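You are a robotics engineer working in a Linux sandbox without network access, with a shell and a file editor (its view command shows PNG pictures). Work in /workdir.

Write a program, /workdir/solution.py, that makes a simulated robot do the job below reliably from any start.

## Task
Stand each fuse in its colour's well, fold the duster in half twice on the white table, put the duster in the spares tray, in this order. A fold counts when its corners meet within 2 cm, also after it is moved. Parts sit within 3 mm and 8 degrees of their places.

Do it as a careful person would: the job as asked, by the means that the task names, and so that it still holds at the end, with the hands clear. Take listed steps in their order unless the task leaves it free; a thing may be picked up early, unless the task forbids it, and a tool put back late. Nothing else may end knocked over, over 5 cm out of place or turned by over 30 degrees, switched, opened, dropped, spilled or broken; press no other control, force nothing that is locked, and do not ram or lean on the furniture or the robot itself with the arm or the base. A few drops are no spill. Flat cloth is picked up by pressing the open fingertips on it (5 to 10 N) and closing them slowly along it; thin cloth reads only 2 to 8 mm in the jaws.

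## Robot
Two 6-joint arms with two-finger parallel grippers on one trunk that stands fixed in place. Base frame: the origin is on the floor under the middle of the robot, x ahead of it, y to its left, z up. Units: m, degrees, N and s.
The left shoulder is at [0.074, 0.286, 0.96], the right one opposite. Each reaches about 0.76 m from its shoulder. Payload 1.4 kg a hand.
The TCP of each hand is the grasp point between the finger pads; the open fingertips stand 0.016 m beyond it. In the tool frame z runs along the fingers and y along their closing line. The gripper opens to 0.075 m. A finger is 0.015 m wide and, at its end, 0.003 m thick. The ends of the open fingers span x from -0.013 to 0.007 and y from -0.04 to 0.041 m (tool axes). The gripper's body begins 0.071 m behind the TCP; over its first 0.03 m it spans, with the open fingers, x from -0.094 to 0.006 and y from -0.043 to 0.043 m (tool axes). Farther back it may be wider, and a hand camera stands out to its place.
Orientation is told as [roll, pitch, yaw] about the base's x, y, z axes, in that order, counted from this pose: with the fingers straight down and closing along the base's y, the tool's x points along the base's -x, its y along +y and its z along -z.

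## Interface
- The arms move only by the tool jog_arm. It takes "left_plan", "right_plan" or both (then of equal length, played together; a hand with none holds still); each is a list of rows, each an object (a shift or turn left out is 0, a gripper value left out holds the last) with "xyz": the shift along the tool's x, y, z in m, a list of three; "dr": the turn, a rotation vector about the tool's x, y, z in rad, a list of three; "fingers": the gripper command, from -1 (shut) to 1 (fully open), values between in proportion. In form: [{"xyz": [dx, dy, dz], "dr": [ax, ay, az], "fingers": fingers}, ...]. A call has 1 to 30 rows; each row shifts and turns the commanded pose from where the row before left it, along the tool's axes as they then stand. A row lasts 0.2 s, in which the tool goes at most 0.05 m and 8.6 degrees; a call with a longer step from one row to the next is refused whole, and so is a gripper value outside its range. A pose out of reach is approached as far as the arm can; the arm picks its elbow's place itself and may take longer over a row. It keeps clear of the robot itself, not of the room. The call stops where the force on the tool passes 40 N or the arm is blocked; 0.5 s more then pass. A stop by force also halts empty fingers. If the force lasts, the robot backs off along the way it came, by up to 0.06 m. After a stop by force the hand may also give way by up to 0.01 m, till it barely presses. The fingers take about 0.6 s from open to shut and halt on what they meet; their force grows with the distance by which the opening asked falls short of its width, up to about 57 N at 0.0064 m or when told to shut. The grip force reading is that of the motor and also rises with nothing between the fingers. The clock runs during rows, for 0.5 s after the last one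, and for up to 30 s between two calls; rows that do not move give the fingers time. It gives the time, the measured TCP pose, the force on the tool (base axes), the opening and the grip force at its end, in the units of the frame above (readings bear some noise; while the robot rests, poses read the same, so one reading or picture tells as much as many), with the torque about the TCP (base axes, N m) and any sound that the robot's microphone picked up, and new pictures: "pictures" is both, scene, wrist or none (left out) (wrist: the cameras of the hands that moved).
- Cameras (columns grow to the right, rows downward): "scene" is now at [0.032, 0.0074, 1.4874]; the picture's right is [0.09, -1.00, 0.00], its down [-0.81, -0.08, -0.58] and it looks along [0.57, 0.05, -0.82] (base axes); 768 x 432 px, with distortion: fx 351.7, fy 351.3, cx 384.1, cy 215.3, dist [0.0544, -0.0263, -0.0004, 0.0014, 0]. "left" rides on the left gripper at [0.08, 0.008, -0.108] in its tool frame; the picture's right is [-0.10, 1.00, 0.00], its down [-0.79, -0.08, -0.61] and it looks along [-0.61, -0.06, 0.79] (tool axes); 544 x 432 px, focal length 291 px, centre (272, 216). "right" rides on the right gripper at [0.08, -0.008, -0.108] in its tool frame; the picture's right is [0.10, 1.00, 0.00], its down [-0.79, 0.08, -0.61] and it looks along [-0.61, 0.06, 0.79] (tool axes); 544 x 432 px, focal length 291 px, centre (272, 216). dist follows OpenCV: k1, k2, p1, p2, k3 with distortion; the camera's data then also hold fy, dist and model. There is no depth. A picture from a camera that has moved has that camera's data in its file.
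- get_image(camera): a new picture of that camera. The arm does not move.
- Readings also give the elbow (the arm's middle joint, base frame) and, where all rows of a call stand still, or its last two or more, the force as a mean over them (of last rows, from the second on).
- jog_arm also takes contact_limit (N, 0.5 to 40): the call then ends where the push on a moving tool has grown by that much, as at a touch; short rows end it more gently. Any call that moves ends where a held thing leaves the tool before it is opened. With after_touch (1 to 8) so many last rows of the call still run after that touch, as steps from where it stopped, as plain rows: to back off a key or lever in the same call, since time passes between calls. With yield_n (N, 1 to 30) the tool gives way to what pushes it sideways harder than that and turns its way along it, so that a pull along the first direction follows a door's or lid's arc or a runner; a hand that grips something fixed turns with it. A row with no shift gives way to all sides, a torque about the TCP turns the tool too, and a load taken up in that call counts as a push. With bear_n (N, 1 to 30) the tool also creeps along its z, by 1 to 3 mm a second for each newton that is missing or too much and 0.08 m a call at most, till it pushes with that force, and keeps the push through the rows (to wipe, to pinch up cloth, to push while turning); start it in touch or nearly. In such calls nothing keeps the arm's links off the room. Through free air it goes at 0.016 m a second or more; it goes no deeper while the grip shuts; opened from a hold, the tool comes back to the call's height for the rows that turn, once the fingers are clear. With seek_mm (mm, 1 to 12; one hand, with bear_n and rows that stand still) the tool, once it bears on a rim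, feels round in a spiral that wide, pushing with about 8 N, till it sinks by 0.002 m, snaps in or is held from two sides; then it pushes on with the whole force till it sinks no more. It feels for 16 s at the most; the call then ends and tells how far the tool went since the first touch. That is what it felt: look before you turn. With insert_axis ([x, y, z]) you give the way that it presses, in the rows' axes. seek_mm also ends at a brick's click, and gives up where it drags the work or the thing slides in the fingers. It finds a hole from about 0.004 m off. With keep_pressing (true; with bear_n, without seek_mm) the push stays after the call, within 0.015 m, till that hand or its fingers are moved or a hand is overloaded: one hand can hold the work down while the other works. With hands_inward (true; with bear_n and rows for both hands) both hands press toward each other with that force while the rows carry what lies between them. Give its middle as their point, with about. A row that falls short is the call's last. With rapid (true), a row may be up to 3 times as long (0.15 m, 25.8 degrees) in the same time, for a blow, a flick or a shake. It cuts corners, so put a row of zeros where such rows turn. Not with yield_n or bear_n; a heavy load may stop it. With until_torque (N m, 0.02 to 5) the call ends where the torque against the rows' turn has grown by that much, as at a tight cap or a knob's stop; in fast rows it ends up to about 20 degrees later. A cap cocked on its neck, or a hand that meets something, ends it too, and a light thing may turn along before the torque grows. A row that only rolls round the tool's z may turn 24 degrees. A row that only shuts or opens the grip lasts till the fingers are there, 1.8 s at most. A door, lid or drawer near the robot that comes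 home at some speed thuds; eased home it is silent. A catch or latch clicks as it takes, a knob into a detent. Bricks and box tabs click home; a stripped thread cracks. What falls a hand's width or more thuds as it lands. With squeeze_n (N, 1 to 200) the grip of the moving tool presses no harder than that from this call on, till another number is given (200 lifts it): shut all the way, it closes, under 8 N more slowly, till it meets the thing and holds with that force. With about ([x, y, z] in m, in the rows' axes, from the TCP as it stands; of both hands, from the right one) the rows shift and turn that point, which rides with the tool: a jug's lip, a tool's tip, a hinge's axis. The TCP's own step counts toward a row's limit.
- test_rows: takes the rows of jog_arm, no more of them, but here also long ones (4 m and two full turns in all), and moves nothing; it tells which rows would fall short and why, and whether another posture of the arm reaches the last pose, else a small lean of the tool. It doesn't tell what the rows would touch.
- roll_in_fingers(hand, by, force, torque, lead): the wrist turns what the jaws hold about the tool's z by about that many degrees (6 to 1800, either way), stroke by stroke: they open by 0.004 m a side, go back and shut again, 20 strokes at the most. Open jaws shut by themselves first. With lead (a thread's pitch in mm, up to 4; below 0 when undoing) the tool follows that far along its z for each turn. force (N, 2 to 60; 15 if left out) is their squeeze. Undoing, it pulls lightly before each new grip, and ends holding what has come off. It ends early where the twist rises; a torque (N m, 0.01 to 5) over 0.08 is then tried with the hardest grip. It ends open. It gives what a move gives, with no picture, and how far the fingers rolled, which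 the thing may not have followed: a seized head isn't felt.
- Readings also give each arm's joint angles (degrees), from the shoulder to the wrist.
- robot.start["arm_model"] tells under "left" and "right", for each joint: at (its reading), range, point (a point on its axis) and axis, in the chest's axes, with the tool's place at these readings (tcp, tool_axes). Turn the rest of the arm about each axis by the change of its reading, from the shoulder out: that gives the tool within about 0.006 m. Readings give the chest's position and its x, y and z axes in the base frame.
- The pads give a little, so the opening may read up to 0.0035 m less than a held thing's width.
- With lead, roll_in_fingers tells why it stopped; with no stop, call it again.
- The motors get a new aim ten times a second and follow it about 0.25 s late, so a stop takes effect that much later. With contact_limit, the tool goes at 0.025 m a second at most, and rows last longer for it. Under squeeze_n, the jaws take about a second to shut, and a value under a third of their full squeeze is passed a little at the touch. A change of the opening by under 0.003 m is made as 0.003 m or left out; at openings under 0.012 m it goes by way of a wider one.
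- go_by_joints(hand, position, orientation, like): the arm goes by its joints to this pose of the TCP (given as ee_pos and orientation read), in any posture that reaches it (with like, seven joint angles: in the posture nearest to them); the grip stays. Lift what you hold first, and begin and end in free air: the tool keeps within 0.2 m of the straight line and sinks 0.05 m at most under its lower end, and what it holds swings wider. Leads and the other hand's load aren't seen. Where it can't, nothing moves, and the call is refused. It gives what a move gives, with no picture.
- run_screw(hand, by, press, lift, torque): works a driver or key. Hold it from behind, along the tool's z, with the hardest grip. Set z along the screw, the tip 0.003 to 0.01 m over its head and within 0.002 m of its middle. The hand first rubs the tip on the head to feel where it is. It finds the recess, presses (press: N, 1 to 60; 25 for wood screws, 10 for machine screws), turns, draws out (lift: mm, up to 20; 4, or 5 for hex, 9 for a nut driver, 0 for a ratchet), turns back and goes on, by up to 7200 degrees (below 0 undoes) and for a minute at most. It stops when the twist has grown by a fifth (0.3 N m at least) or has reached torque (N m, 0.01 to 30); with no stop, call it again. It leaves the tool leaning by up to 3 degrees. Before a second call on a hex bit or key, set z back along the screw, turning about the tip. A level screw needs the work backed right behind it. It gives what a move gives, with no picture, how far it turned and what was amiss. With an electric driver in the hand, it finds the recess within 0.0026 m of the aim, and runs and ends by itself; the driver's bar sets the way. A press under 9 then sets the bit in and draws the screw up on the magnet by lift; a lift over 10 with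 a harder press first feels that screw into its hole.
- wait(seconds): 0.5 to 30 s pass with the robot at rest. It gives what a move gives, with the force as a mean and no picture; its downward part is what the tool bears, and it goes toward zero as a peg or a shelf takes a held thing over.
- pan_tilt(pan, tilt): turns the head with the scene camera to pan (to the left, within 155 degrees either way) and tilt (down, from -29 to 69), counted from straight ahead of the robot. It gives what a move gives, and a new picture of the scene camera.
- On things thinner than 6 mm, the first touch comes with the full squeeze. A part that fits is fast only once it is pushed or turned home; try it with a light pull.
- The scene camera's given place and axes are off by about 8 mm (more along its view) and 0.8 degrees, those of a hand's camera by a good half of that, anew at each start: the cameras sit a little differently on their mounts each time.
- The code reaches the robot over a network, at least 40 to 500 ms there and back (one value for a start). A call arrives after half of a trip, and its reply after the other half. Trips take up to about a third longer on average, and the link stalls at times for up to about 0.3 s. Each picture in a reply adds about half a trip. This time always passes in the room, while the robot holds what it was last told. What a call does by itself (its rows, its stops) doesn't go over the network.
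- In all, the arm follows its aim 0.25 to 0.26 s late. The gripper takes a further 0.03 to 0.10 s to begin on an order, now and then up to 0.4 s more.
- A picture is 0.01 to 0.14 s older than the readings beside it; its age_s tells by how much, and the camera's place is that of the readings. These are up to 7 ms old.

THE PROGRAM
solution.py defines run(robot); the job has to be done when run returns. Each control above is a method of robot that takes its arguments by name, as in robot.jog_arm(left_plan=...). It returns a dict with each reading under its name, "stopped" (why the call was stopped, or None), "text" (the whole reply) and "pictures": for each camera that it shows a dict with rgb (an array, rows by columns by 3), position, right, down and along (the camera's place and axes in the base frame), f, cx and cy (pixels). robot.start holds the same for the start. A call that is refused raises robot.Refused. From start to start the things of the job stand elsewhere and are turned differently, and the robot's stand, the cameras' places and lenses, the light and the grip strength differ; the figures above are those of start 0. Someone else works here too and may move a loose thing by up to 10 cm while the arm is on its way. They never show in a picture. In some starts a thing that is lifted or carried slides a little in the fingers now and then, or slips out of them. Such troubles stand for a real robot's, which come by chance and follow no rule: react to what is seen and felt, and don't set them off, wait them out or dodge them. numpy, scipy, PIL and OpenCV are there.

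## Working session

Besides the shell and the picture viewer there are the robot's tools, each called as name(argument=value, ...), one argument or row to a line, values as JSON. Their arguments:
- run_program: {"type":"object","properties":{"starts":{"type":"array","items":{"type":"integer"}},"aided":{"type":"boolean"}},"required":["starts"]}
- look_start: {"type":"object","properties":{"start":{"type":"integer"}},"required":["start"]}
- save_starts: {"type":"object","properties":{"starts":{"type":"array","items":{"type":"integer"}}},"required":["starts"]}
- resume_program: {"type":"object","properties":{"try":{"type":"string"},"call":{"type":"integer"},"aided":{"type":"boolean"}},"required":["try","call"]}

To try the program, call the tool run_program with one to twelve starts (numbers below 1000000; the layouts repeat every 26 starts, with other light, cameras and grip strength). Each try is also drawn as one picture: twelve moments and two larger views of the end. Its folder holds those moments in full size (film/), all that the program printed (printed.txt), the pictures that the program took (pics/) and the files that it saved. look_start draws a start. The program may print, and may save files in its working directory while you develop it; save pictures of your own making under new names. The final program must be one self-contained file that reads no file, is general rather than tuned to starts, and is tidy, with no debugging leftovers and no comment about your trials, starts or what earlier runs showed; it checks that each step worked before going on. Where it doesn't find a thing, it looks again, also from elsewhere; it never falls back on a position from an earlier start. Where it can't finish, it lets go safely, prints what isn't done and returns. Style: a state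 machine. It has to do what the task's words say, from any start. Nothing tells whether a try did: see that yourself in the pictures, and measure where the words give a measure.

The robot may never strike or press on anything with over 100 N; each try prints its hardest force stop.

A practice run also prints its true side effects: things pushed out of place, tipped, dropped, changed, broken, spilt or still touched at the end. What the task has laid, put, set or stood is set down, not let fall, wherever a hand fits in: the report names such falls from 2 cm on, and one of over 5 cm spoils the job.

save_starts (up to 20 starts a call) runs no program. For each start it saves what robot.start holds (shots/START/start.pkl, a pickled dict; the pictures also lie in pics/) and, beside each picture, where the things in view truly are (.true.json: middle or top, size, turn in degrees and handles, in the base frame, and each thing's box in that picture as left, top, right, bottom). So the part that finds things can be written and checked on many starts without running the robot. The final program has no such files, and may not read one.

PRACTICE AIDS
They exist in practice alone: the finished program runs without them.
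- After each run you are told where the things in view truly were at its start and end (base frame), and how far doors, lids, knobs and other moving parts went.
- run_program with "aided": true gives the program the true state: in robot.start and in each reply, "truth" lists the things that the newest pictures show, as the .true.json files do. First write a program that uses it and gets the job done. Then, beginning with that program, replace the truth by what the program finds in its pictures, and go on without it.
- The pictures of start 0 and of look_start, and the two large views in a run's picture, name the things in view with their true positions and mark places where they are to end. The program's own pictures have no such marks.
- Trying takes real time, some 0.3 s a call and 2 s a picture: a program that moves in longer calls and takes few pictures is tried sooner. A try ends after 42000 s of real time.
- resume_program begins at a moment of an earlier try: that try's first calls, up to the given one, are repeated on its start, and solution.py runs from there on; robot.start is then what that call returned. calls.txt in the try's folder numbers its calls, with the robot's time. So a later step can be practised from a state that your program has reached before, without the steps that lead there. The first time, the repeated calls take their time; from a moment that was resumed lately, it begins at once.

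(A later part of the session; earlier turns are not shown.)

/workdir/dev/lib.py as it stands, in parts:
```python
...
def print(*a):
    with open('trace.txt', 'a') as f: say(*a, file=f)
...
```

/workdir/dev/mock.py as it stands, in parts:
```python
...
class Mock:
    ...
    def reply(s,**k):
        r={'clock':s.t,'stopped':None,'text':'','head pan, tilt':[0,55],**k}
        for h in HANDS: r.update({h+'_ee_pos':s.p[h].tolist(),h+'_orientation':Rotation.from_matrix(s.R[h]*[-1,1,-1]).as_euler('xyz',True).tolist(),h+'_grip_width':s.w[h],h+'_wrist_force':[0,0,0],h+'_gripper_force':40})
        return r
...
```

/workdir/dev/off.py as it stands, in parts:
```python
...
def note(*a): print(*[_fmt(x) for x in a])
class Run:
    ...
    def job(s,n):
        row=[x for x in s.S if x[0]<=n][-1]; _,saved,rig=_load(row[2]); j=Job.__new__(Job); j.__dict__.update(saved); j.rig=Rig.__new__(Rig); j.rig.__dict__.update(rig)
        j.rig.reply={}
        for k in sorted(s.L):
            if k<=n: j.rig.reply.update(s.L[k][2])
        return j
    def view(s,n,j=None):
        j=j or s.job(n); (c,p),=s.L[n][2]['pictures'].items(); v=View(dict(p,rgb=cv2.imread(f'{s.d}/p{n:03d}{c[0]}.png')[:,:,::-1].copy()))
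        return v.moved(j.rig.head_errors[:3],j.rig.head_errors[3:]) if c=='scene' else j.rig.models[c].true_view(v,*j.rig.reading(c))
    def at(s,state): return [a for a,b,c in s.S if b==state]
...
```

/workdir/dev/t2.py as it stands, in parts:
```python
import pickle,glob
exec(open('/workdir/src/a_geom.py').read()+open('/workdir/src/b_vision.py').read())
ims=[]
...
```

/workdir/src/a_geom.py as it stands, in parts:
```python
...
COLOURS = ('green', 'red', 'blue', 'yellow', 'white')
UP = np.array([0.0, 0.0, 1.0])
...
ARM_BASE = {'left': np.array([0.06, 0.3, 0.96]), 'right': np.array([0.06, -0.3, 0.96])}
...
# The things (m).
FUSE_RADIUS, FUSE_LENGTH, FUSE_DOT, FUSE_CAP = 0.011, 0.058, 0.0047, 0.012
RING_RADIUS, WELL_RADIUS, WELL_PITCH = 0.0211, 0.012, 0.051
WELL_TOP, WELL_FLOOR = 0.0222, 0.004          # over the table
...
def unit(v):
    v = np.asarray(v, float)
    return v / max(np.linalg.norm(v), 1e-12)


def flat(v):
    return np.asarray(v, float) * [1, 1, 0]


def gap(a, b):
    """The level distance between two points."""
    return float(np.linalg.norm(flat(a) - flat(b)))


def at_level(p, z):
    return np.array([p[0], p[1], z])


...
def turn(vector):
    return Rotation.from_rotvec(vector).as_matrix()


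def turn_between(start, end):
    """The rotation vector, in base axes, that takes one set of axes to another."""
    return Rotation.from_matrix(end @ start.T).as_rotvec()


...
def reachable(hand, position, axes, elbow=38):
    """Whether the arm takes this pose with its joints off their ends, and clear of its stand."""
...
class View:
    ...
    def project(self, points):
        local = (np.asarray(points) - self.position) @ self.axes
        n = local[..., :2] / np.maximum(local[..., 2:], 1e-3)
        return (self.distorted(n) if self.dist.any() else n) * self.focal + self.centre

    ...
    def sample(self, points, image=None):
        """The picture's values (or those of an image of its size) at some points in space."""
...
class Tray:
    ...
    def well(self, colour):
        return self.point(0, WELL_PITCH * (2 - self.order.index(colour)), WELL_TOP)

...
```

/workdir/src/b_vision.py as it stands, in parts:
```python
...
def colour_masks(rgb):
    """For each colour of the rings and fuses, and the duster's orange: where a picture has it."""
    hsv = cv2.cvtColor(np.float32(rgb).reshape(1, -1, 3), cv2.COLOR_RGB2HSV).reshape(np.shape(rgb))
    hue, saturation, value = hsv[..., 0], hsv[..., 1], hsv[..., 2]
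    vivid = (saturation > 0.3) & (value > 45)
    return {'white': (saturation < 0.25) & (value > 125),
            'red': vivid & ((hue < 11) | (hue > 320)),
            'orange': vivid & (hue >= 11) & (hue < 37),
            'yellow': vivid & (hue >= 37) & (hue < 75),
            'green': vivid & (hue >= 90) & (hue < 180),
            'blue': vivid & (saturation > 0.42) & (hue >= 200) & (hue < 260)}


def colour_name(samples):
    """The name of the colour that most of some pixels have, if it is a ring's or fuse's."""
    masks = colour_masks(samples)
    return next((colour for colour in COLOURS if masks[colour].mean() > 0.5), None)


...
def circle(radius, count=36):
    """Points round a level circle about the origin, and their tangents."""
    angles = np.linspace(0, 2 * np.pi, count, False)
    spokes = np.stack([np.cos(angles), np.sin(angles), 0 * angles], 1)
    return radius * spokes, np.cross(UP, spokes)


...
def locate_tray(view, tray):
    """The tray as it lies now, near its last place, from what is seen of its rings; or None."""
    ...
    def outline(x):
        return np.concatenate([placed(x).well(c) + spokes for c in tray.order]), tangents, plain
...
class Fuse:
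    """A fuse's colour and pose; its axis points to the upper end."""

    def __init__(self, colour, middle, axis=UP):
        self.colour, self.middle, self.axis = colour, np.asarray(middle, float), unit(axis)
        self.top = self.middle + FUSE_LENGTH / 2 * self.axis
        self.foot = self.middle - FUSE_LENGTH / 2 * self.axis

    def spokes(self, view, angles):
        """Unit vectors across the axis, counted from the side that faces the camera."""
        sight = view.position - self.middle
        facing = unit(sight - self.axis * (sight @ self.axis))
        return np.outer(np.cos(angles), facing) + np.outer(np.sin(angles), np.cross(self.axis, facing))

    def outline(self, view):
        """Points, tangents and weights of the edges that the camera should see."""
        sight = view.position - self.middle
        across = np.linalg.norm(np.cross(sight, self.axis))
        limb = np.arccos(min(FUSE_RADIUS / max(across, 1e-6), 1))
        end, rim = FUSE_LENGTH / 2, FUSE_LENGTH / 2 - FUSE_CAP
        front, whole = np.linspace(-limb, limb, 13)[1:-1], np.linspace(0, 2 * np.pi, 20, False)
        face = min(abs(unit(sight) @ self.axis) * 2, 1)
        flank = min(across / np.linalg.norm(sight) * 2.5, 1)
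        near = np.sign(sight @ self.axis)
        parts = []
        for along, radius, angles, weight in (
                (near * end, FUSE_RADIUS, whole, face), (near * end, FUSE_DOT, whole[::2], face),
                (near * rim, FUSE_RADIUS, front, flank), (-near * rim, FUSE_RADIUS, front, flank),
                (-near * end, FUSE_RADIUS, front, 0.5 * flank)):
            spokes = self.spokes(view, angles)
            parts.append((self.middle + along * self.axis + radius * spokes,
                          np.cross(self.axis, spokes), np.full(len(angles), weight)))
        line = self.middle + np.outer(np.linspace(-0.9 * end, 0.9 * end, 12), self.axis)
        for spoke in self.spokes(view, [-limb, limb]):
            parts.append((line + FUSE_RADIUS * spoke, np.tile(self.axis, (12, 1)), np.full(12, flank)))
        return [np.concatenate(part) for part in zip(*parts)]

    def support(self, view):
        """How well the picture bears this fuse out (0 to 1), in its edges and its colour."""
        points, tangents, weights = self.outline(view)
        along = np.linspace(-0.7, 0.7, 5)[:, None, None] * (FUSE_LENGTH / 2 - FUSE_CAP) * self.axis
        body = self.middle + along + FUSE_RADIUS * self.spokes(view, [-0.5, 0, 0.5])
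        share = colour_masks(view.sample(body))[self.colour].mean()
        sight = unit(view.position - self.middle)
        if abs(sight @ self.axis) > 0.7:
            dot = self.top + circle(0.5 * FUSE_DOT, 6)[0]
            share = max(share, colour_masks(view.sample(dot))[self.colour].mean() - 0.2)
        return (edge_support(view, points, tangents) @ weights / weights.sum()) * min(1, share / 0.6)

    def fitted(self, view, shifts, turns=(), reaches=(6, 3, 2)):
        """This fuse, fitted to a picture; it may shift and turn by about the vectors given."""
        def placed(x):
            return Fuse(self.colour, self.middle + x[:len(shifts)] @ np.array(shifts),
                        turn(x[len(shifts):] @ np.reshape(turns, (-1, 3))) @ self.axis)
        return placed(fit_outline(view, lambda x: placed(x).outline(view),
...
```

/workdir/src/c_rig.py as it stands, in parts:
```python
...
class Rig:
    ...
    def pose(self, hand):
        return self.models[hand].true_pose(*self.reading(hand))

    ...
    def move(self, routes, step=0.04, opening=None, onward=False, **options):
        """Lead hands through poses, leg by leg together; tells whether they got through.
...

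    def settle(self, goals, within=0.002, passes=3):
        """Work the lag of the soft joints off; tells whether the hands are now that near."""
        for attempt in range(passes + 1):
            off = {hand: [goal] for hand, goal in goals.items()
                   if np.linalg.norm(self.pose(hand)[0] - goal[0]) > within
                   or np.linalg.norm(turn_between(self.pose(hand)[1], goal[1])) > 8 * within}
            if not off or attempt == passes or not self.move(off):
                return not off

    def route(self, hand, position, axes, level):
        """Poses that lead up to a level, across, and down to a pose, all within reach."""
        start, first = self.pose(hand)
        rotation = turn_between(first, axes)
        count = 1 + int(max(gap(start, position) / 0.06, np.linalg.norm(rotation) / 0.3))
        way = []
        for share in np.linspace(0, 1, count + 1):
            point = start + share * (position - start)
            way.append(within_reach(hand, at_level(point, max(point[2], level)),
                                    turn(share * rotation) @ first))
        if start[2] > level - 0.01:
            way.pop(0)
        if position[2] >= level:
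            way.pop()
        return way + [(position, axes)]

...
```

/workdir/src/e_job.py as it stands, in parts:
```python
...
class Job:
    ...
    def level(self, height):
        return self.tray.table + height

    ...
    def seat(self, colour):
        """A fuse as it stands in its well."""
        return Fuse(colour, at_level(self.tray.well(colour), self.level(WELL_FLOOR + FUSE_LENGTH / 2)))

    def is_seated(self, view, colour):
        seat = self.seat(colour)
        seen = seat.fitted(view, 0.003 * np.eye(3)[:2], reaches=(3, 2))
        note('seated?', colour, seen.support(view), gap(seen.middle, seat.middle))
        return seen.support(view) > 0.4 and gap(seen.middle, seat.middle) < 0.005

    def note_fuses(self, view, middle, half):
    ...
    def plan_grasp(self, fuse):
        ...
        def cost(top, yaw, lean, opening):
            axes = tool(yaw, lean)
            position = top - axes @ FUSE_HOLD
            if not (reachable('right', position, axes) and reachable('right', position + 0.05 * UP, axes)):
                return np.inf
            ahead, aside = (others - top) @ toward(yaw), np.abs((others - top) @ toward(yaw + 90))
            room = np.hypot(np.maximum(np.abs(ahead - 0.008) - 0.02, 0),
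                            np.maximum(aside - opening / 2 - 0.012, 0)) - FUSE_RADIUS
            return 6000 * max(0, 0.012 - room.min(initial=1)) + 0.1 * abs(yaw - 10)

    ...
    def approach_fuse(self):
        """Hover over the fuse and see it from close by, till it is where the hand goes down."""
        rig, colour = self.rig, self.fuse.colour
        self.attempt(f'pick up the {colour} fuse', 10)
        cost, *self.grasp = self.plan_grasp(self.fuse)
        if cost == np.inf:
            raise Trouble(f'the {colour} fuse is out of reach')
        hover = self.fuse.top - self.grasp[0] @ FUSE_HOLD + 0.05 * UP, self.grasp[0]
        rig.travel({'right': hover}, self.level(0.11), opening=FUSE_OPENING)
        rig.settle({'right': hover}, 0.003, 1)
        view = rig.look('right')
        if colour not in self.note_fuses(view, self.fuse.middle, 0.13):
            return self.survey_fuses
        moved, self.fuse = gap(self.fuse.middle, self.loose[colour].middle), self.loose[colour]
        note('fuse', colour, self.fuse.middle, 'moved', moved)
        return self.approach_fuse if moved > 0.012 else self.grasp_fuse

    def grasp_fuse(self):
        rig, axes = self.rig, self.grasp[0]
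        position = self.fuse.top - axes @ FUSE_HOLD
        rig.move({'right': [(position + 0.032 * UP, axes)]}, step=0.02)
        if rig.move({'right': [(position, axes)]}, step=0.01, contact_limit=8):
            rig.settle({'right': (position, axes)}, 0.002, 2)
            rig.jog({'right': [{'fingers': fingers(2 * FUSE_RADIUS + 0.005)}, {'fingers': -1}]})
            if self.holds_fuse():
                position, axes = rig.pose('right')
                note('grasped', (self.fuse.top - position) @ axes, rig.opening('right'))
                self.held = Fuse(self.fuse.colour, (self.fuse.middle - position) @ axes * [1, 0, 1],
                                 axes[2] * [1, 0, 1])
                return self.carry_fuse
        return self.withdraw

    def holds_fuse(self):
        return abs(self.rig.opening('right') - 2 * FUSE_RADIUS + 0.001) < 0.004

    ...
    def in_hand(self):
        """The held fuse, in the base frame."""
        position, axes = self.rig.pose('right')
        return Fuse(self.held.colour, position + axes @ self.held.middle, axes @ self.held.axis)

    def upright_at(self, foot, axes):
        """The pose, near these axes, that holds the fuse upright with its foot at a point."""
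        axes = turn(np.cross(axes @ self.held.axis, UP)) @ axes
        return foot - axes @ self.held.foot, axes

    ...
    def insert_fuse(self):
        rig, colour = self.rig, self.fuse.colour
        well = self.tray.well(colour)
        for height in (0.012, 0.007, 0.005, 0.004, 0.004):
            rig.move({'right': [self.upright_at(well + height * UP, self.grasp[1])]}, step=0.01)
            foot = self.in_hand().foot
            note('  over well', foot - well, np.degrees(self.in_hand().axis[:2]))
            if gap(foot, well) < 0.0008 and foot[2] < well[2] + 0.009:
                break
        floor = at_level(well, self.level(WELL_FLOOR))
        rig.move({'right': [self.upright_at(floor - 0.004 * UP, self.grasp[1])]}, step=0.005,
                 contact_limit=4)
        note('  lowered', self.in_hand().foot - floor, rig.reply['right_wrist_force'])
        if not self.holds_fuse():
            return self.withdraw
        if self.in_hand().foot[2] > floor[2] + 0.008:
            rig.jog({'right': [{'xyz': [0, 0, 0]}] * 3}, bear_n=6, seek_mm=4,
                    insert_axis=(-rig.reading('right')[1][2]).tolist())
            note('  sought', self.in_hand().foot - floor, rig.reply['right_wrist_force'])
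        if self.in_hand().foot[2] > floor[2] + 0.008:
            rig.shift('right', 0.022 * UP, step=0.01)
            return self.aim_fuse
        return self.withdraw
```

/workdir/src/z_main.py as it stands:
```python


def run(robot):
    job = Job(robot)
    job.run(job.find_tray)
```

View /tmp/a.png

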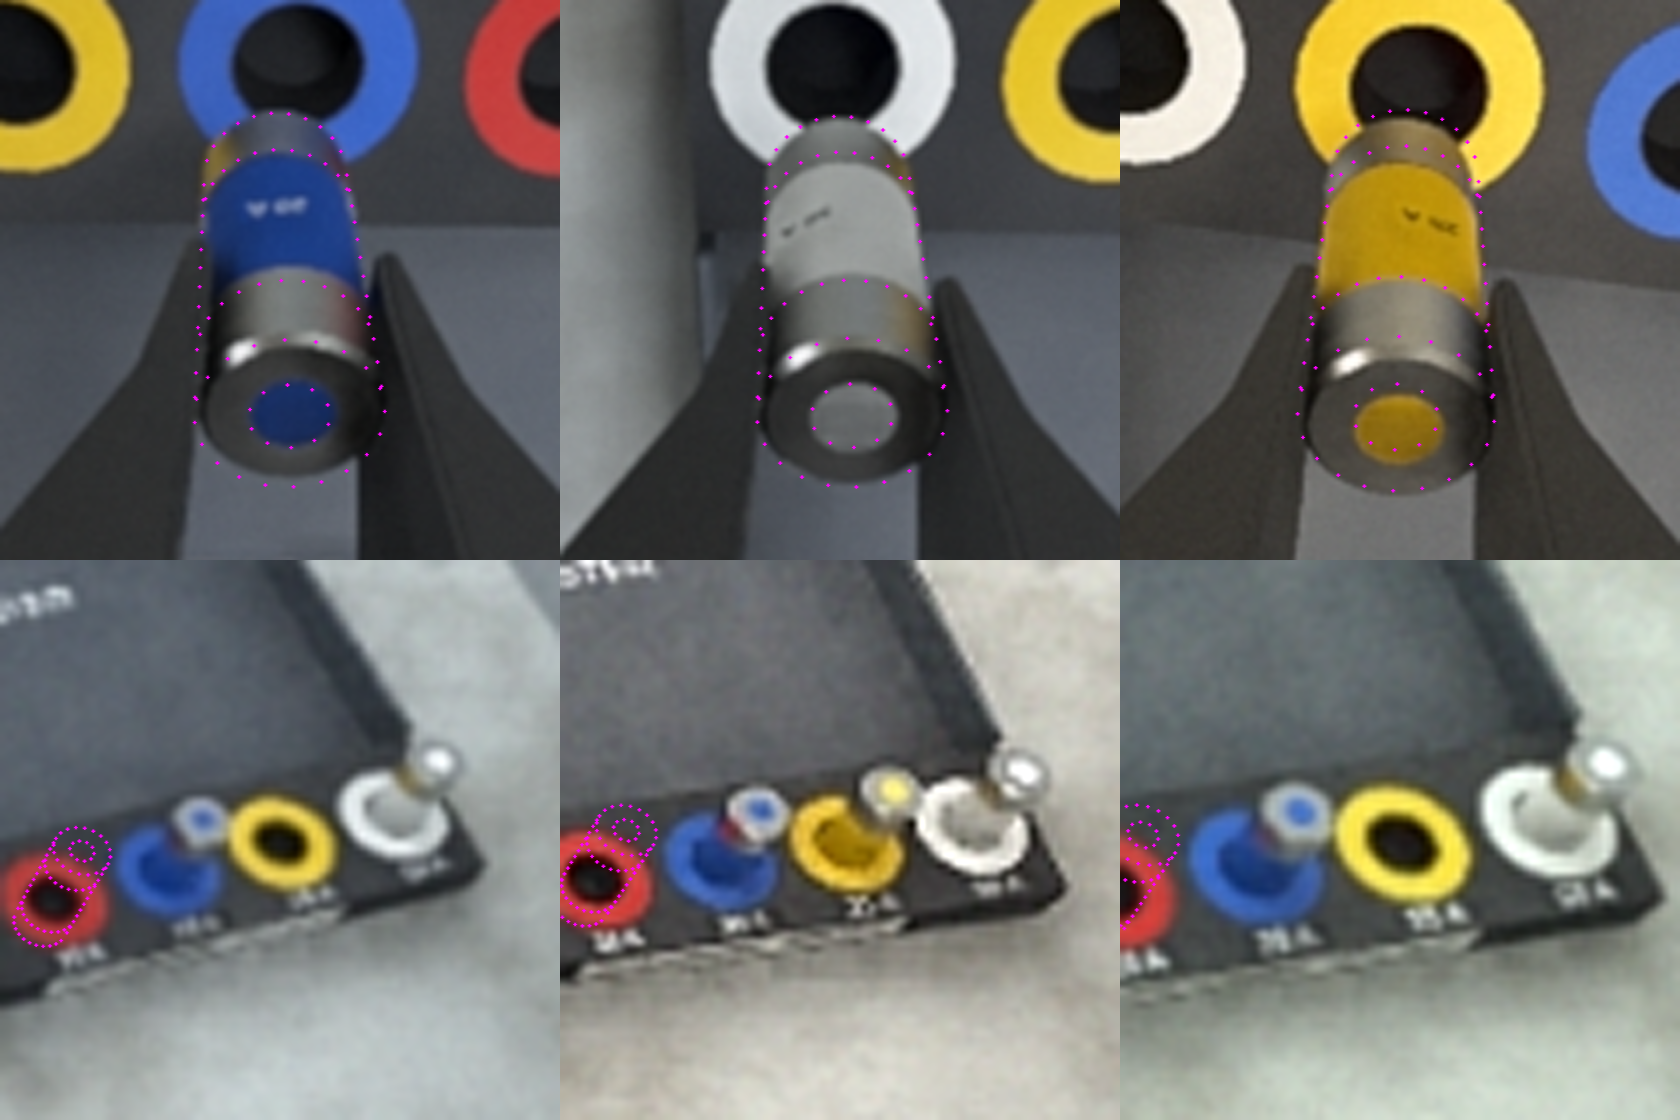

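```bash
cd /workdir && python - <<'E'
s=open('src/b_vision.py').read()
old=s[s.index("        for along, radius, angles, weight in ("):s.index("            spokes = self.spokes(view, angles)")]
s=s.replace(old,"""        for along, radius, angles, weight in (
                (near * (end - FUSE_BEVEL), FUSE_RADIUS - FUSE_BEVEL, whole, face),
                (near * end, FUSE_DOT, whole[::2], face), (near * rim, FUSE_RADIUS, front, flank),
                (-near * rim, FUSE_BODY, front, flank),
                (-near * (end - FUSE_BEVEL), FUSE_RADIUS - FUSE_BEVEL, front, 0.5 * flank)):
""")
s=s.replace("parts.append((line + FUSE_RADIUS * spoke,","parts.append((line + FUSE_BODY * spoke,")
s=s.replace("""        return [np.concatenate(part) for part in zip(*parts)]
""","""        points, tangents, weights = (np.concatenate(part) for part in zip(*parts))
        return points, tangents, weights * (points[:, 2] > self.hidden_below)
""")
s=s.replace('''axis=UP):
        self.colour, self.middle, self.axis = colour, np.asarray(middle, float), unit(axis)
''','''axis=UP, hidden_below=0.0):
        self.colour, self.middle, self.axis = colour, np.asarray(middle, float), unit(axis)
        self.hidden_below = hidden_below
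''')
s=s.replace("turn(x[len(shifts):] @ np.reshape(turns, (-1, 3))) @ self.axis)","turn(x[len(shifts):] @ np.reshape(turns, (-1, 3))) @ self.axis,\n                        self.hidden_below)")
s=s.replace("share = colour_masks(view.sample(body))[self.colour].mean()","share = colour_masks(view.sample(body[body[..., 2] > self.hidden_below]))[self.colour].mean()")
s=s.replace("(value > 125),","(value > 105),")
open('src/b_vision.py','w').write(s)
s=open('src/a_geom.py').read()
s=s.replace("FUSE_RADIUS, FUSE_LENGTH, FUSE_DOT, FUSE_CAP = 0.011, 0.058, 0.0047, 0.012\n","FUSE_LENGTH, FUSE_CAP, FUSE_BEVEL = 0.058, 0.0135, 0.0005\nFUSE_RADIUS, FUSE_BODY, FUSE_DOT = 0.011, 0.0107, 0.005     # radii of caps, body and coloured dot\n")
open('src/a_geom.py','w').write(s)
E
cat > dev/t5.py <<'E'
exec(open('/workdir/dev/off.py').read())
C=[]
for s in (0,1,4,13):
    r=Run(f'011_start{s}')
    for k,(n,st,_) in enumerate(r.S):
        if st=='aim_fuse' and r.S[k-1][1]=='carry_fuse':
            j=r.job(n); C.append((r.view(n+1,j),j.in_hand(),j.rig.pose('right')[1]))
def ev():
    F=[f.fitted(v,(A*[0.002,0.001,0.002]).T,(A*[0.01,0.04,0]).T[:2],(4,2,2)) for v,f,A in C]
    res=[]
    for g,(v,f,A) in zip(F,C):
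        P,T,W=g.outline(v); px=v.project(P); N=(v.project(P+1e-3*T)-px)[:,::-1]*[1,-1]; N/=np.linalg.norm(N,axis=1,keepdims=True)
        st=np.arange(-3,3.01,.125); pr=cv2.remap(v.rgb.astype(np.float32),(px[:,None]+st[:,None]*N[:,None]).astype(np.float32),None,cv2.INTER_CUBIC)
        sl=np.linalg.norm(pr[:,12:]-pr[:,:-12],axis=2); o=st[6:-6][sl.argmax(1)]; w=np.minimum(sl.max(1)/50,1)*W
        res.append((w*np.minimum(np.abs(o),1.2)).sum()/w.sum())
    return np.mean(res),np.array([np.r_[1e3*(g.foot-f.foot)@A,np.degrees(np.cross(f.axis,g.axis))@A[:,:2]] for g,(v,f,A) in zip(F,C)]),np.mean([g.support(c[0]) for g,c in zip(F,C)])
for rnd in range(2):
  for name,vals in (('FUSE_CAP',(12,12.5,13,13.5,14,14.5)),('FUSE_BEVEL',(0,.25,.5,.75,1)),('FUSE_BODY',(10.2,10.4,10.6,10.8,11)),('FUSE_DOT',(4.7,4.85,5,5.15))):
    out=[]
    for x in vals: globals()[name]=x/1e3; out.append(ev()[0])
    globals()[name]=vals[np.argmin(out)]/1e3
    if rnd: print(name,globals()[name],np.round(out,3))
e,D,sup=ev(); print(D.mean(0).round(2),D.std(0).round(2),sup)
E
python dev/t5.py
```

```text
FUSE_CAP 0.0145 [0.751 0.735 0.685 0.636 0.583 0.54 ]
FUSE_BEVEL 0.0005 [0.634 0.567 0.54  0.551 0.609]
FUSE_BODY 0.0108 [0.64  0.59  0.558 0.54  0.55 ]
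FUSE_DOT 0.005 [0.555 0.542 0.54  0.542]
[0.44 0.17 0.09 0.24 1.43] [0.82 0.39 0.64 0.32 0.49] 0.7032928562862433
```

```bash
cd /workdir && sed -i '/^for rnd in/,$d' dev/t5.py && cat >> dev/t5.py <<'E'
FUSE_BODY=0.0108
for FUSE_BEVEL in (0.0003,0.0005):
 for FUSE_CAP in (.0135,.014,.0145,.015,.0155):
    e,D,sup=ev(); print(FUSE_BEVEL,FUSE_CAP,round(e,3),D.mean(0).round(2),D.std(0).round(2),round(sup,3))
E
python dev/t5.py
```

```text
0.0003 0.0135 0.605 [-0.16  0.2  -0.31  0.18 -0.1 ] [0.79 0.36 0.56 0.27 0.65] 0.694
0.0003 0.014 0.569 [-0.04  0.19  0.12  0.2   0.57] [0.8  0.38 0.57 0.29 0.57] 0.678
0.0003 0.0145 0.557 [0.07 0.19 0.57 0.22 1.25] [0.79 0.4  0.6  0.3  0.53] 0.687
0.0003 0.015 0.565 [0.19 0.2  0.98 0.23 1.89] [0.77 0.41 0.69 0.31 0.53] 0.711
0.0003 0.0155 0.614 [0.31 0.2  1.14 0.26 2.24] [0.73 0.41 0.75 0.32 0.54] 0.716
0.0005 0.0135 0.636 [ 0.19  0.19 -0.71  0.17  0.18] [0.79 0.36 0.64 0.29 0.68] 0.676
0.0005 0.014 0.583 [ 0.31  0.18 -0.33  0.21  0.78] [0.81 0.38 0.58 0.32 0.55] 0.679
0.0005 0.0145 0.54 [0.44 0.17 0.09 0.24 1.43] [0.82 0.39 0.64 0.32 0.49] 0.703
0.0005 0.015 0.516 [0.55 0.16 0.45 0.27 2.01] [0.8  0.41 0.66 0.33 0.42] 0.726
0.0005 0.0155 0.567 [0.65 0.15 0.59 0.29 2.32] [0.77 0.4  0.69 0.32 0.4 ] 0.73
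```

```bash
cd /workdir && python - <<'E'
s=open('src/a_geom.py').read()
s=s.replace("0.058, 0.0135, 0.0005","0.058, 0.014, 0.0003").replace("0.011, 0.0107, 0.005","0.011, 0.0108, 0.005")
open('src/a_geom.py','w').write(s)
s=open('src/c_rig.py').read()
old=s[s.index("    def settle("):s.index("    def route(")]
s=s.replace(old,'''    def arrive(self, goals, within=0.002, passes=3):
        """Lower hands onto poses; tells whether they are now that near.

        The joints have play, so a hand always comes the same way, from a little above and aside.
        Where it misses, it comes again with the miss taken off, and it stays true further down."""
        for _ in range(passes):
            routes = {}
            for hand, (position, axes) in goals.items():
                out, above = unit(flat(position - ARM_BASE[hand])), position + 0.022 * UP
                aside = above + 0.006 * out + 0.009 * np.cross(UP, out)
                routes[hand] = [(aside, axes), (above, axes), (position, axes)]
            if not self.move(routes, step=0.016):
                return False
            misses = {hand: self.pose(hand)[0] - goal[0] for hand, goal in goals.items()}
            note('   arrive', {hand: 1e3 * miss for hand, miss in misses.items()},
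                 [np.degrees(turn_between(self.pose(h)[1], goals[h][1])).round(1) for h in goals])
            goals = {hand: goal for hand, goal in goals.items()
                     if np.linalg.norm(misses[hand] * [1, 1, 0.4]) > within
                     or np.linalg.norm(turn_between(self.pose(hand)[1], goal[1])) > 0.02}
            if not goals:
                return True
        return False

''')
open('src/c_rig.py','w').write(s)
s=open('src/e_job.py').read()
s=s.replace("""        return Fuse(colour, at_level(self.tray.well(colour), self.level(WELL_FLOOR + FUSE_LENGTH / 2)))
""","""        well = self.tray.well(colour)
        return Fuse(colour, at_level(well, self.level(WELL_FLOOR + FUSE_LENGTH / 2)), UP, well[2])
""")
s=s.replace("""        note('seated?', colour, seen.support(view), gap(seen.middle, seat.middle))
        return seen.support(view) > 0.4 and gap(seen.middle, seat.middle) < 0.005
""","""        hole = view.sample(self.tray.well(colour) + circle(0.5 * WELL_RADIUS, 8)[0])
        if colour_name(hole):
            note('seated?', colour, colour_name(hole), seen.support(view), gap(seen.middle, seat.middle))
        return (colour_name(hole) == colour and seen.support(view) > 0.3
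                and gap(seen.middle, seat.middle) < 0.005)
""")
s=s.replace("""        rig.settle({'right': hover}, 0.003, 1)
""","")
s=s.replace("""        rig.move({'right': [(position + 0.032 * UP, axes)]}, step=0.02)
        if rig.move({'right': [(position, axes)]}, step=0.01, contact_limit=8):
            rig.settle({'right': (position, axes)}, 0.002, 2)
""","""        rig.arrive({'right': (position + 0.03 * UP, axes)})
        if rig.move({'right': [(position, axes)]}, step=0.01, onward=True, contact_limit=8):
""")
s=s.replace("reachable('right', position + 0.05 * UP, axes)","reachable('right', position + 0.055 * UP, axes)")
old=s[s.index("        for height in (0.012, 0.007"):]
s=s.replace(old,"""        floor = at_level(well, self.level(WELL_FLOOR))
        rig.arrive({'right': self.upright_at(well + 0.005 * UP, self.grasp[1])}, 0.0007, 4)
        rig.move({'right': [self.upright_at(floor - 0.003 * UP, self.grasp[1])]}, step=0.006, onward=True)
        note('  lowered', 1e3 * (self.in_hand().foot - floor), rig.reply['right_wrist_force'])
        if not self.holds_fuse():
            return self.withdraw
        if 0.003 < self.in_hand().foot[2] - floor[2] < 0.013:
            rig.move({'right': [self.upright_at(floor - 0.016 * UP, self.grasp[1])]}, step=0.006,
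                     onward=True)
            note('  pushed', 1e3 * (self.in_hand().foot - floor), rig.reply['right_wrist_force'])
        if self.in_hand().foot[2] > floor[2] + 0.008:
            rig.move({'right': [self.upright_at(well + 0.02 * UP, self.grasp[1])]}, step=0.012,
                     onward=True)
            return self.aim_fuse
        return self.withdraw

""")
open('src/e_job.py','w').write(s)
E
cat > dev/t6.py <<'E'
exec(open('/workdir/dev/off.py').read())
for s in (0,1,4,13):
    r=Run(f'011_start{s}')
    for n in r.at('survey_fuses')[1:6:2]:
        k=next(k for k in range(n+1,n+5) if r.L[k][0]=='get_image'); j=r.job(k); v=r.view(k,j); j.tray=locate_tray(v,j.tray); print(s,n,[c for c in COLOURS if j.is_seated(v,c)])
E
python dev/t6.py | tr '\n' ';' | sed 's/seated? //g'; python dev/build.py && python dev/mock.py 13
```

```text
yellow yellow 0.4257 0.0007811;0 46 ['yellow'];green green 0.6019 0.0003431;yellow yellow 0.4269 0.000719;white white 0.4207 0.0003722;0 124 ['green', 'yellow', 'white'];green green 0.6006 0.0006066;red red 0.6561 0.0005258;blue blue 0.6948 0.0008388;yellow yellow 0.4465 0.0008182;white white 0.4139 0.0004961;0 161 ['green', 'red', 'blue', 'yellow', 'white'];yellow yellow 0.4143 0.001605;1 45 ['yellow'];green green 0.6076 0.001435;blue blue 0.6626 0.0005411;yellow yellow 0.4211 0.00166;1 87 ['green', 'blue', 'yellow'];green green 0.6202 0.001262;red red 0.6172 0.000714;blue blue 0.6782 0.0006002;yellow yellow 0.4215 0.001583;white white 0.3371 0.00096;1 133 ['green', 'red', 'blue', 'yellow', 'white'];blue blue 0.6741 0.001024;4 44 ['blue'];green green 0.6807 0.0002347;blue blue 0.7118 0.0009913;white white 0.3347 0.001066;4 82 ['green', 'blue', 'white'];green green 0.6738 0.0003808;red red 0.6905 0.0006573;blue blue 0.7075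 0.000847;yellow yellow 0.4608 0.000873;white white 0.3574 0.001099;4 142 ['green', 'red', 'blue', 'yellow', 'white'];blue blue 0.5376 0.0007166;13 46 ['blue'];green green 0.5715 0.0002998;blue blue 0.4712 0.001341;white white 0.3198 0.0008769;13 85 ['green', 'blue', 'white'];green green 0.6078 0.0007033;red red 0.5997 0.001044;blue blue 0.5213 0.001208;yellow yellow 0.3908 0.0008902;white white 0.3647 0.0006985;13 158 ['green', 'red', 'blue', 'yellow', 'white'];1123 lines
Not done: fold the duster twice; put the duster in the tray
time 8.170449495315552
```

```bash
cd /workdir && sed -i 's/colour and seen.support(view) > 0.3$/colour and seen.support(view) > 0.2/' src/e_job.py && python dev/build.py
```

```text
1123 lines
```

run_program(
  starts=[2,3,5,7,10,13,20,23],
  aided=true,
)

```text
start 2: the program ran to its end; ended at 214 s after 143 calls; force stops 0; side effects: none; picture: runs/012_start2/film.png
truly, at the start (base frame, m): green spare fuse middle [0.388, -0.235, 0.769], turned -63.0 degrees; red spare fuse middle [0.471, -0.045, 0.769], turned -35.0 degrees; blue spare fuse middle [0.535, -0.426, 0.769], turned -95.0 degrees; yellow spare fuse middle [0.379, -0.176, 0.769], turned -88.0 degrees; white spare fuse middle [0.423, -0.347, 0.769], turned -59.0 degrees; duster middle [0.492, 0.272, 0.762], its own corners [[0.421, 0.349, 0.741], [0.42, 0.219, 0.768], [0.487, 0.169, 0.741], [0.581, 0.404, 0.741]], 29% lying open; white table top [0.579, 0.076, 0.74], turned -75.0 degrees; spares tray top [0.653, -0.215, 0.744], turned -75.0 degrees; spares tray middle [0.623, -0.223, 0.755], turned -75.0 degrees
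truly, at the end (base frame, m): green spare fuse middle [0.474, -0.158, 0.773], turned -63.0 degrees; red spare fuse middle [0.487, -0.207, 0.773], turned -35.0 degrees; blue spare fuse middle [0.5, -0.256, 0.773], turned -113.0 degrees; yellow spare fuse middle [0.514, -0.305, 0.773], turned -89.0 degrees; white spare fuse middle [0.526, -0.355, 0.773], turned -61.0 degrees; duster middle [0.492, 0.272, 0.762], its own corners [[0.421, 0.349, 0.741], [0.42, 0.219, 0.768], [0.487, 0.169, 0.741], [0.581, 0.404, 0.741]], 29% lying open; white table top [0.579, 0.076, 0.74], turned -75.0 degrees; spares tray top [0.653, -0.215, 0.744], turned -75.0 degrees; spares tray middle [0.623, -0.223, 0.755], turned -75.0 degrees
Not done: fold the duster twice; put the duster in the tray

start 3: the program ran to its end; ended at 181 s after 121 calls; force stops 0; side effects: none; picture: runs/012_start3/film.png
truly, at the start (base frame, m): green spare fuse middle [0.298, -0.284, 0.769], turned -94.0 degrees; red spare fuse middle [0.269, -0.168, 0.769], turned -86.0 degrees; blue spare fuse middle [0.311, -0.423, 0.769], turned -100.0 degrees; yellow spare fuse middle [0.285, -0.218, 0.769], turned -92.0 degrees; white spare fuse middle [0.3, -0.333, 0.769], turned -75.0 degrees; duster middle [0.479, 0.199, 0.762], its own corners [[0.423, 0.288, 0.741], [0.398, 0.16, 0.768], [0.455, 0.098, 0.741], [0.592, 0.312, 0.741]], 29% lying open; white table top [0.527, -0.01, 0.74], turned -86.0 degrees; spares tray top [0.545, -0.31, 0.744], turned -86.0 degrees; spares tray middle [0.514, -0.312, 0.755], turned -86.0 degrees
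truly, at the end (base frame, m): green spare fuse middle [0.38, -0.219, 0.773], turned -134.0 degrees; red spare fuse middle [0.384, -0.271, 0.773], turned -127.0 degrees; blue spare fuse middle [0.387, -0.321, 0.773], turned -100.0 degrees; yellow spare fuse middle [0.391, -0.372, 0.773], turned -61.0 degrees; white spare fuse middle [0.395, -0.424, 0.773], turned -74.0 degrees; duster middle [0.479, 0.199, 0.762], its own corners [[0.423, 0.288, 0.741], [0.398, 0.16, 0.768], [0.455, 0.098, 0.741], [0.592, 0.312, 0.741]], 29% lying open; white table top [0.527, -0.01, 0.74], turned -86.0 degrees; spares tray top [0.545, -0.31, 0.744], turned -86.0 degrees; spares tray middle [0.514, -0.312, 0.755], turned -86.0 degrees
Not done: fold the duster twice; put the duster in the tray

start 5: the program ran to its end; ended at 262 s after 150 calls; force stops 0; side effects: none; picture: runs/012_start5/film.png
truly, at the start (base frame, m): green spare fuse middle [0.278, -0.343, 0.769], turned -86.0 degrees; red spare fuse middle [0.401, -0.155, 0.769], turned -119.0 degrees; blue spare fuse middle [0.302, -0.462, 0.769], turned -82.0 degrees; yellow spare fuse middle [0.286, -0.249, 0.769], turned -69.0 degrees; white spare fuse middle [0.277, -0.414, 0.769], turned -82.0 degrees; duster middle [0.454, 0.16, 0.762], its own corners [[0.396, 0.248, 0.741], [0.374, 0.119, 0.768], [0.433, 0.059, 0.741], [0.563, 0.277, 0.741]], 29% lying open; white table top [0.508, -0.048, 0.74], turned -84.0 degrees; spares tray top [0.534, -0.346, 0.744], turned -84.0 degrees; spares tray middle [0.503, -0.35, 0.755], turned -84.0 degrees
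truly, at the end (base frame, m): green spare fuse middle [0.367, -0.261, 0.773], turned -128.0 degrees; red spare fuse middle [0.372, -0.311, 0.773], turned -113.0 degrees; blue spare fuse middle [0.378, -0.362, 0.773], turned -48.0 degrees; yellow spare fuse middle [0.382, -0.413, 0.773], turned -78.0 degrees; white spare fuse middle [0.387, -0.465, 0.773], turned -103.0 degrees; duster middle [0.454, 0.16, 0.762], its own corners [[0.396, 0.248, 0.741], [0.374, 0.119, 0.768], [0.433, 0.059, 0.741], [0.563, 0.277, 0.741]], 29% lying open; white table top [0.508, -0.048, 0.74], turned -84.0 degrees; spares tray top [0.534, -0.346, 0.744], turned -84.0 degrees; spares tray middle [0.503, -0.35, 0.755], turned -84.0 degrees
Not done: fold the duster twice; put the duster in the tray

start 7: the program ran to its end; ended at 197 s after 116 calls; force stops 0; side effects: none; picture: runs/012_start7/film.png
truly, at the start (base frame, m): green spare fuse middle [0.346, -0.268, 0.769], turned -77.0 degrees; red spare fuse middle [0.345, -0.072, 0.769], turned -89.0 degrees; blue spare fuse middle [0.474, -0.442, 0.769], turned -98.0 degrees; yellow spare fuse middle [0.299, -0.18, 0.769], turned -73.0 degrees; white spare fuse middle [0.337, -0.315, 0.769], turned -67.0 degrees; duster middle [0.425, 0.256, 0.762], its own corners [[0.354, 0.333, 0.741], [0.354, 0.203, 0.768], [0.421, 0.153, 0.741], [0.514, 0.389, 0.741]], 29% lying open; white table top [0.513, 0.06, 0.74], turned -75.0 degrees; spares tray top [0.589, -0.23, 0.744], turned -75.0 degrees; spares tray middle [0.559, -0.238, 0.755], turned -75.0 degrees
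truly, at the end (base frame, m): green spare fuse middle [0.409, -0.173, 0.773], turned -115.0 degrees; red spare fuse middle [0.422, -0.222, 0.773], turned -89.0 degrees; blue spare fuse middle [0.436, -0.271, 0.773], turned -98.0 degrees; yellow spare fuse middle [0.45, -0.321, 0.773], turned -72.0 degrees; white spare fuse middle [0.464, -0.371, 0.773], turned -67.0 degrees; duster middle [0.425, 0.256, 0.762], its own corners [[0.354, 0.333, 0.741], [0.354, 0.203, 0.768], [0.421, 0.153, 0.741], [0.514, 0.389, 0.741]], 29% lying open; white table top [0.513, 0.06, 0.74], turned -75.0 degrees; spares tray top [0.589, -0.23, 0.744], turned -75.0 degrees; spares tray middle [0.559, -0.238, 0.755], turned -75.0 degrees
Not done: fold the duster twice; put the duster in the tray

start 10: the program ran to its end; ended at 367 s after 252 calls; force stops 0; side effects: spare blue on the floor; spare yellow on the floor; picture: runs/012_start10/film.png
truly, at the start (base frame, m): green spare fuse middle [0.333, -0.297, 0.769], turned -60.0 degrees; red spare fuse middle [0.296, -0.118, 0.769], turned -77.0 degrees; blue spare fuse middle [0.362, -0.415, 0.769], turned -109.0 degrees; yellow spare fuse middle [0.31, -0.249, 0.769], turned -71.0 degrees; white spare fuse middle [0.34, -0.364, 0.769], turned -54.0 degrees; duster middle [0.413, 0.233, 0.762], its own corners [[0.342, 0.309, 0.741], [0.342, 0.179, 0.768], [0.41, 0.129, 0.741], [0.502, 0.366, 0.741]], 29% lying open; white table top [0.501, 0.037, 0.74], turned -75.0 degrees; spares tray top [0.577, -0.254, 0.744], turned -75.0 degrees; spares tray middle [0.547, -0.262, 0.755], turned -75.0 degrees
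truly, at the end (base frame, m): green spare fuse middle [0.398, -0.197, 0.773], turned -28.0 degrees; red spare fuse middle [0.411, -0.246, 0.773], turned -77.0 degrees; white spare fuse middle [0.452, -0.393, 0.773], turned -44.0 degrees; duster middle [0.413, 0.233, 0.762], its own corners [[0.342, 0.309, 0.741], [0.342, 0.179, 0.768], [0.41, 0.129, 0.741], [0.502, 0.366, 0.741]], 29% lying open; white table top [0.501, 0.037, 0.74], turned -75.0 degrees; spares tray top [0.577, -0.254, 0.744], turned -75.0 degrees; spares tray middle [0.547, -0.262, 0.755], turned -75.0 degrees
Stopped: could not find all the fuses
Not done: stand the fuses in their wells; fold the duster twice; put the duster in the tray

start 13: the program ran to its end; ended at 183 s after 123 calls; force stops 0; side effects: none; picture: runs/012_start13/film.png
truly, at the start (base frame, m): green spare fuse middle [0.347, -0.313, 0.769], turned -78.0 degrees; red spare fuse middle [0.381, -0.116, 0.769], turned -55.0 degrees; blue spare fuse middle [0.384, -0.422, 0.769], turned -68.0 degrees; yellow spare fuse middle [0.3, -0.123, 0.769], turned -52.0 degrees; white spare fuse middle [0.33, -0.269, 0.769], turned -44.0 degrees; duster middle [0.439, 0.206, 0.762], its own corners [[0.367, 0.283, 0.741], [0.368, 0.153, 0.768], [0.435, 0.103, 0.741], [0.528, 0.339, 0.741]], 29% lying open; white table top [0.527, 0.011, 0.74], turned -75.0 degrees; spares tray top [0.603, -0.28, 0.744], turned -75.0 degrees; spares tray middle [0.573, -0.288, 0.755], turned -75.0 degrees
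truly, at the end (base frame, m): green spare fuse middle [0.423, -0.222, 0.773], turned -38.0 degrees; red spare fuse middle [0.436, -0.272, 0.773], turned -55.0 degrees; blue spare fuse middle [0.451, -0.321, 0.773], turned -68.0 degrees; yellow spare fuse middle [0.464, -0.372, 0.773], turned -52.0 degrees; white spare fuse middle [0.477, -0.421, 0.773], turned -44.0 degrees; duster middle [0.439, 0.206, 0.762], its own corners [[0.367, 0.283, 0.741], [0.368, 0.153, 0.768], [0.435, 0.103, 0.741], [0.528, 0.339, 0.741]], 29% lying open; white table top [0.527, 0.011, 0.74], turned -75.0 degrees; spares tray top [0.603, -0.28, 0.744], turned -75.0 degrees; spares tray middle [0.573, -0.288, 0.755], turned -75.0 degrees
Not done: fold the duster twice; put the duster in the tray

start 20: the program ran to its end; ended at 175 s after 118 calls; force stops 0; side effects: none; picture: runs/012_start20/film.png
truly, at the start (base frame, m): green spare fuse middle [0.308, -0.295, 0.769], turned -72.0 degrees; red spare fuse middle [0.418, -0.094, 0.769], turned -107.0 degrees; blue spare fuse middle [0.345, -0.399, 0.769], turned -73.0 degrees; yellow spare fuse middle [0.317, -0.187, 0.769], turned -72.0 degrees; white spare fuse middle [0.325, -0.34, 0.769], turned -91.0 degrees; duster middle [0.437, 0.219, 0.762], its own corners [[0.37, 0.3, 0.741], [0.363, 0.17, 0.768], [0.428, 0.116, 0.741], [0.533, 0.347, 0.741]], 29% lying open; white table top [0.515, 0.019, 0.74], turned -78.0 degrees; spares tray top [0.575, -0.275, 0.744], turned -78.0 degrees; spares tray middle [0.545, -0.281, 0.755], turned -78.0 degrees
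truly, at the end (base frame, m): green spare fuse middle [0.399, -0.209, 0.773], turned -73.0 degrees; red spare fuse middle [0.41, -0.258, 0.773], turned -108.0 degrees; blue spare fuse middle [0.421, -0.309, 0.773], turned -72.0 degrees; yellow spare fuse middle [0.431, -0.359, 0.773], turned -72.0 degrees; white spare fuse middle [0.443, -0.408, 0.773], turned -50.0 degrees; duster middle [0.437, 0.219, 0.762], its own corners [[0.37, 0.3, 0.741], [0.363, 0.17, 0.768], [0.428, 0.116, 0.741], [0.533, 0.347, 0.741]], 29% lying open; white table top [0.515, 0.019, 0.74], turned -78.0 degrees; spares tray top [0.575, -0.275, 0.744], turned -78.0 degrees; spares tray middle [0.545, -0.281, 0.755], turned -78.0 degrees
Not done: fold the duster twice; put the duster in the tray

start 23: the program ran to its end; ended at 243 s after 150 calls; force stops 0; side effects: none; picture: runs/012_start23/film.png
truly, at the start (base frame, m): green spare fuse middle [0.413, -0.256, 0.769], turned -87.0 degrees; red spare fuse middle [0.463, -0.034, 0.769], turned -60.0 degrees; blue spare fuse middle [0.441, -0.379, 0.769], turned -74.0 degrees; yellow spare fuse middle [0.423, -0.125, 0.769], turned -63.0 degrees; white spare fuse middle [0.44, -0.297, 0.769], turned -100.0 degrees; duster middle [0.571, 0.246, 0.762], its own corners [[0.508, 0.33, 0.741], [0.493, 0.201, 0.768], [0.555, 0.144, 0.741], [0.674, 0.368, 0.741]], 29% lying open; white table top [0.636, 0.041, 0.74], turned -81.0 degrees; spares tray top [0.677, -0.256, 0.744], turned -81.0 degrees; spares tray middle [0.647, -0.26, 0.755], turned -81.0 degrees
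truly, at the end (base frame, m): green spare fuse middle [0.506, -0.179, 0.773], turned -88.0 degrees; red spare fuse middle [0.514, -0.229, 0.773], turned -41.0 degrees; blue spare fuse middle [0.521, -0.28, 0.773], turned -73.0 degrees; yellow spare fuse middle [0.529, -0.331, 0.773], turned -65.0 degrees; white spare fuse middle [0.538, -0.381, 0.773], turned -71.0 degrees; duster middle [0.571, 0.246, 0.762], its own corners [[0.508, 0.33, 0.741], [0.493, 0.201, 0.768], [0.555, 0.144, 0.741], [0.674, 0.368, 0.741]], 29% lying open; white table top [0.636, 0.041, 0.74], turned -81.0 degrees; spares tray top [0.678, -0.256, 0.744], turned -81.0 degrees; spares tray middle [0.647, -0.26, 0.755], turned -81.0 degrees
Not done: fold the duster twice; put the duster in the tray
```

```bash
cd /workdir && for s in 2 3 5 7 13 20 23; do echo "== $s: $(grep -c aim_fuse runs/012_start$s/trace.txt) aims; $(grep -E '^  lowered|pushed' runs/012_start$s/trace.txt | sed 's/\.[0-9]*//g; s/ *lowered//; s/(.*//' | tr -d '\n')"; grep -E "!|search" runs/012_start$s/trace.txt | cut -c1-140; grep -E "^fuse" runs/012_start$s/trace.txt | awk '$NF>0.01'; done; grep -vE "pic|arrive|seated" runs/012_start10/trace.txt | cut -c1-170 | sed -n '4,62p'
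```

```text
== 2: 8 aims;  [-0 -1 -3]  [3 -0 13]  [0 -0 0]  [-0 0 14]  [0 0 -2]  [0 -0 0]  [3 -0 13]  [-0 1 -2] 
#29 t=41 search_fuses
== 3: 5 aims;  [-1 -1 0]  [-0 -1 -1]  [0 0 -1]  [-1 -1 1]  [-0 -0 0] 
#29 t=43 search_fuses
#49 t=72 search_fuses
== 5: 5 aims;  [-0 0 -0]  [0 0 -0]  [1 0 -1]  [0 -0 -1]  [1 0 -2] 
  #54 ! stopped in row 3 (right hand): the held thing left the tool; the commanded pose is now the measured one
  #65 ! stopped in row 3 (right hand): the held thing left the tool; the commanded pose is now the measured one
  #127 ! stopped in row 1 (right hand): the held thing left the tool; the commanded pose is now the measured one
== 7: 5 aims;  [-1 -0 -0]  [-0 -0 2]  [-0 0 -1]  [0 -0 -0]  [0 -0 -0] 
== 13: 6 aims;  [0 -1 -0]  [0 -0 0]  [-0 0 -2]  [0 -1 -1]  [-4 0 15]  [0 0 -1] 
== 20: 5 aims;  [0 -0 -0]  [-0 0 -0]  [0 -0 -1]  [-0 -1 -0]  [0 -0 -2] 
== 23: 9 aims;  [0 0 1]  [-1 -0 -2]  [5 -0 12]   pushed [6 -0 11]  [7 -1 13]  [-5 0 13]  [2 -0 12]   pushed [0 -0 -3]  [5 -0 12]   pushed [5 -0 11]  [1 1 3]   pushed [1 1 -4]  [0 -1 4]   pushed [0 -1 -0] 
#28 t=44 survey_fuses
survey set() {red: [0.295 -0.1226 0.7655], green: [0.3276 -0.3037 0.7655], blue: [0.3539 -0.4217 0.7655], yellow: [0.3057 -0.2542 0.7655], white: [0.3327 -0.3704 0.7655]}
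#29 t=44 choose_fuse
#29 t=44 approach_fuse
fuse green [0.3278 -0.3021 0.7655] moved 0.00164
#31 t=48 grasp_fuse
grasped [-0.0035 0.0004 -0.0091] 0.0211
#35 t=55 carry_fuse
#37 t=59 aim_fuse
in hand 0.7008 [-0.0011 -0.0008 0.0033] [0.1901 3.3269 0.0005]
tray moved 0.002285
#38 t=59 insert_fuse
  lowered [1.5925 -0.3225 -2.8731] (-0.1, -0.6, -0.7)
#43 t=68 withdraw
#45 t=70 survey_fuses
survey {'green'} {red: [0.295 -0.1226 0.7655], blue: [0.3538 -0.4217 0.7655], yellow: [0.3057 -0.2545 0.7655], white: [0.3328 -0.3703 0.7655]}
#47 t=73 choose_fuse
#47 t=73 approach_fuse
fuse yellow [0.305 -0.2561 0.7655] moved 0.001741
#49 t=77 grasp_fuse
grasped [-0.0019 0.0005 -0.0084] 0.0211
#53 t=83 carry_fuse
  #54 ! stopped in row 3 (right hand): the held thing left the tool; the commanded pose is now the measured one
#54 t=85 withdraw
  #55 ! heard: thud, thud
#56 t=87 survey_fuses
survey {'green'} {red: [0.295 -0.1226 0.7655], blue: [0.3538 -0.4219 0.7655], white: [0.3328 -0.3704 0.7655]}
#58 t=90 search_fuses
#68 t=104 choose_fuse
#68 t=104 approach_fuse
fuse blue [0.3561 -0.421 0.7655] moved 0.00101
#70 t=106 grasp_fuse
grasped [-0.0032 0.0001 -0.0105] 0.0209
#74 t=113 carry_fuse
  #76 ! stopped in row 5 (right hand): the held thing left the tool; the commanded pose is now the measured one
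#76 t=116 withdraw
#78 t=118 survey_fuses
survey {'green'} {red: [0.295 -0.1225 0.7655], blue: [0.3836 -0.3743 0.7655], white: [0.3324 -0.3707 0.7655]}
#80 t=120 search_fuses
#90 t=135 choose_fuse
#90 t=135 approach_fuse
fuse white [0.3343 -0.3695 0.7655] moved 0.005571
#92 t=137 grasp_fuse
grasped [-0.0023 0.0003 -0.0084] 0.0209
#96 t=144 carry_fuse
#98 t=148 aim_fuse
in hand 0.6622 [0.0009 -0.0007 0.0001] [0.2272 1.0117 -0.0008]
tray moved 0.002573
#99 t=148 insert_fuse
  lowered [0.1309 -0.9722 -1.9523] (0.8, -0.2, 2.2)
#102 t=154 withdraw
#104 t=156 survey_fuses
survey {'green', 'white'} {red: [0.295 -0.1225 0.7655], blue: [0.3837 -0.3742 0.7655]}
#106 t=159 search_fuses
#116 t=173 choose_fuse
#116 t=173 approach_fuse
fuse red [0.2929 -0.1257 0.7655] moved 0.002109
#118 t=177 grasp_fuse
grasped [-0.0026 -0.0009 -0.0077] 0.0211
```

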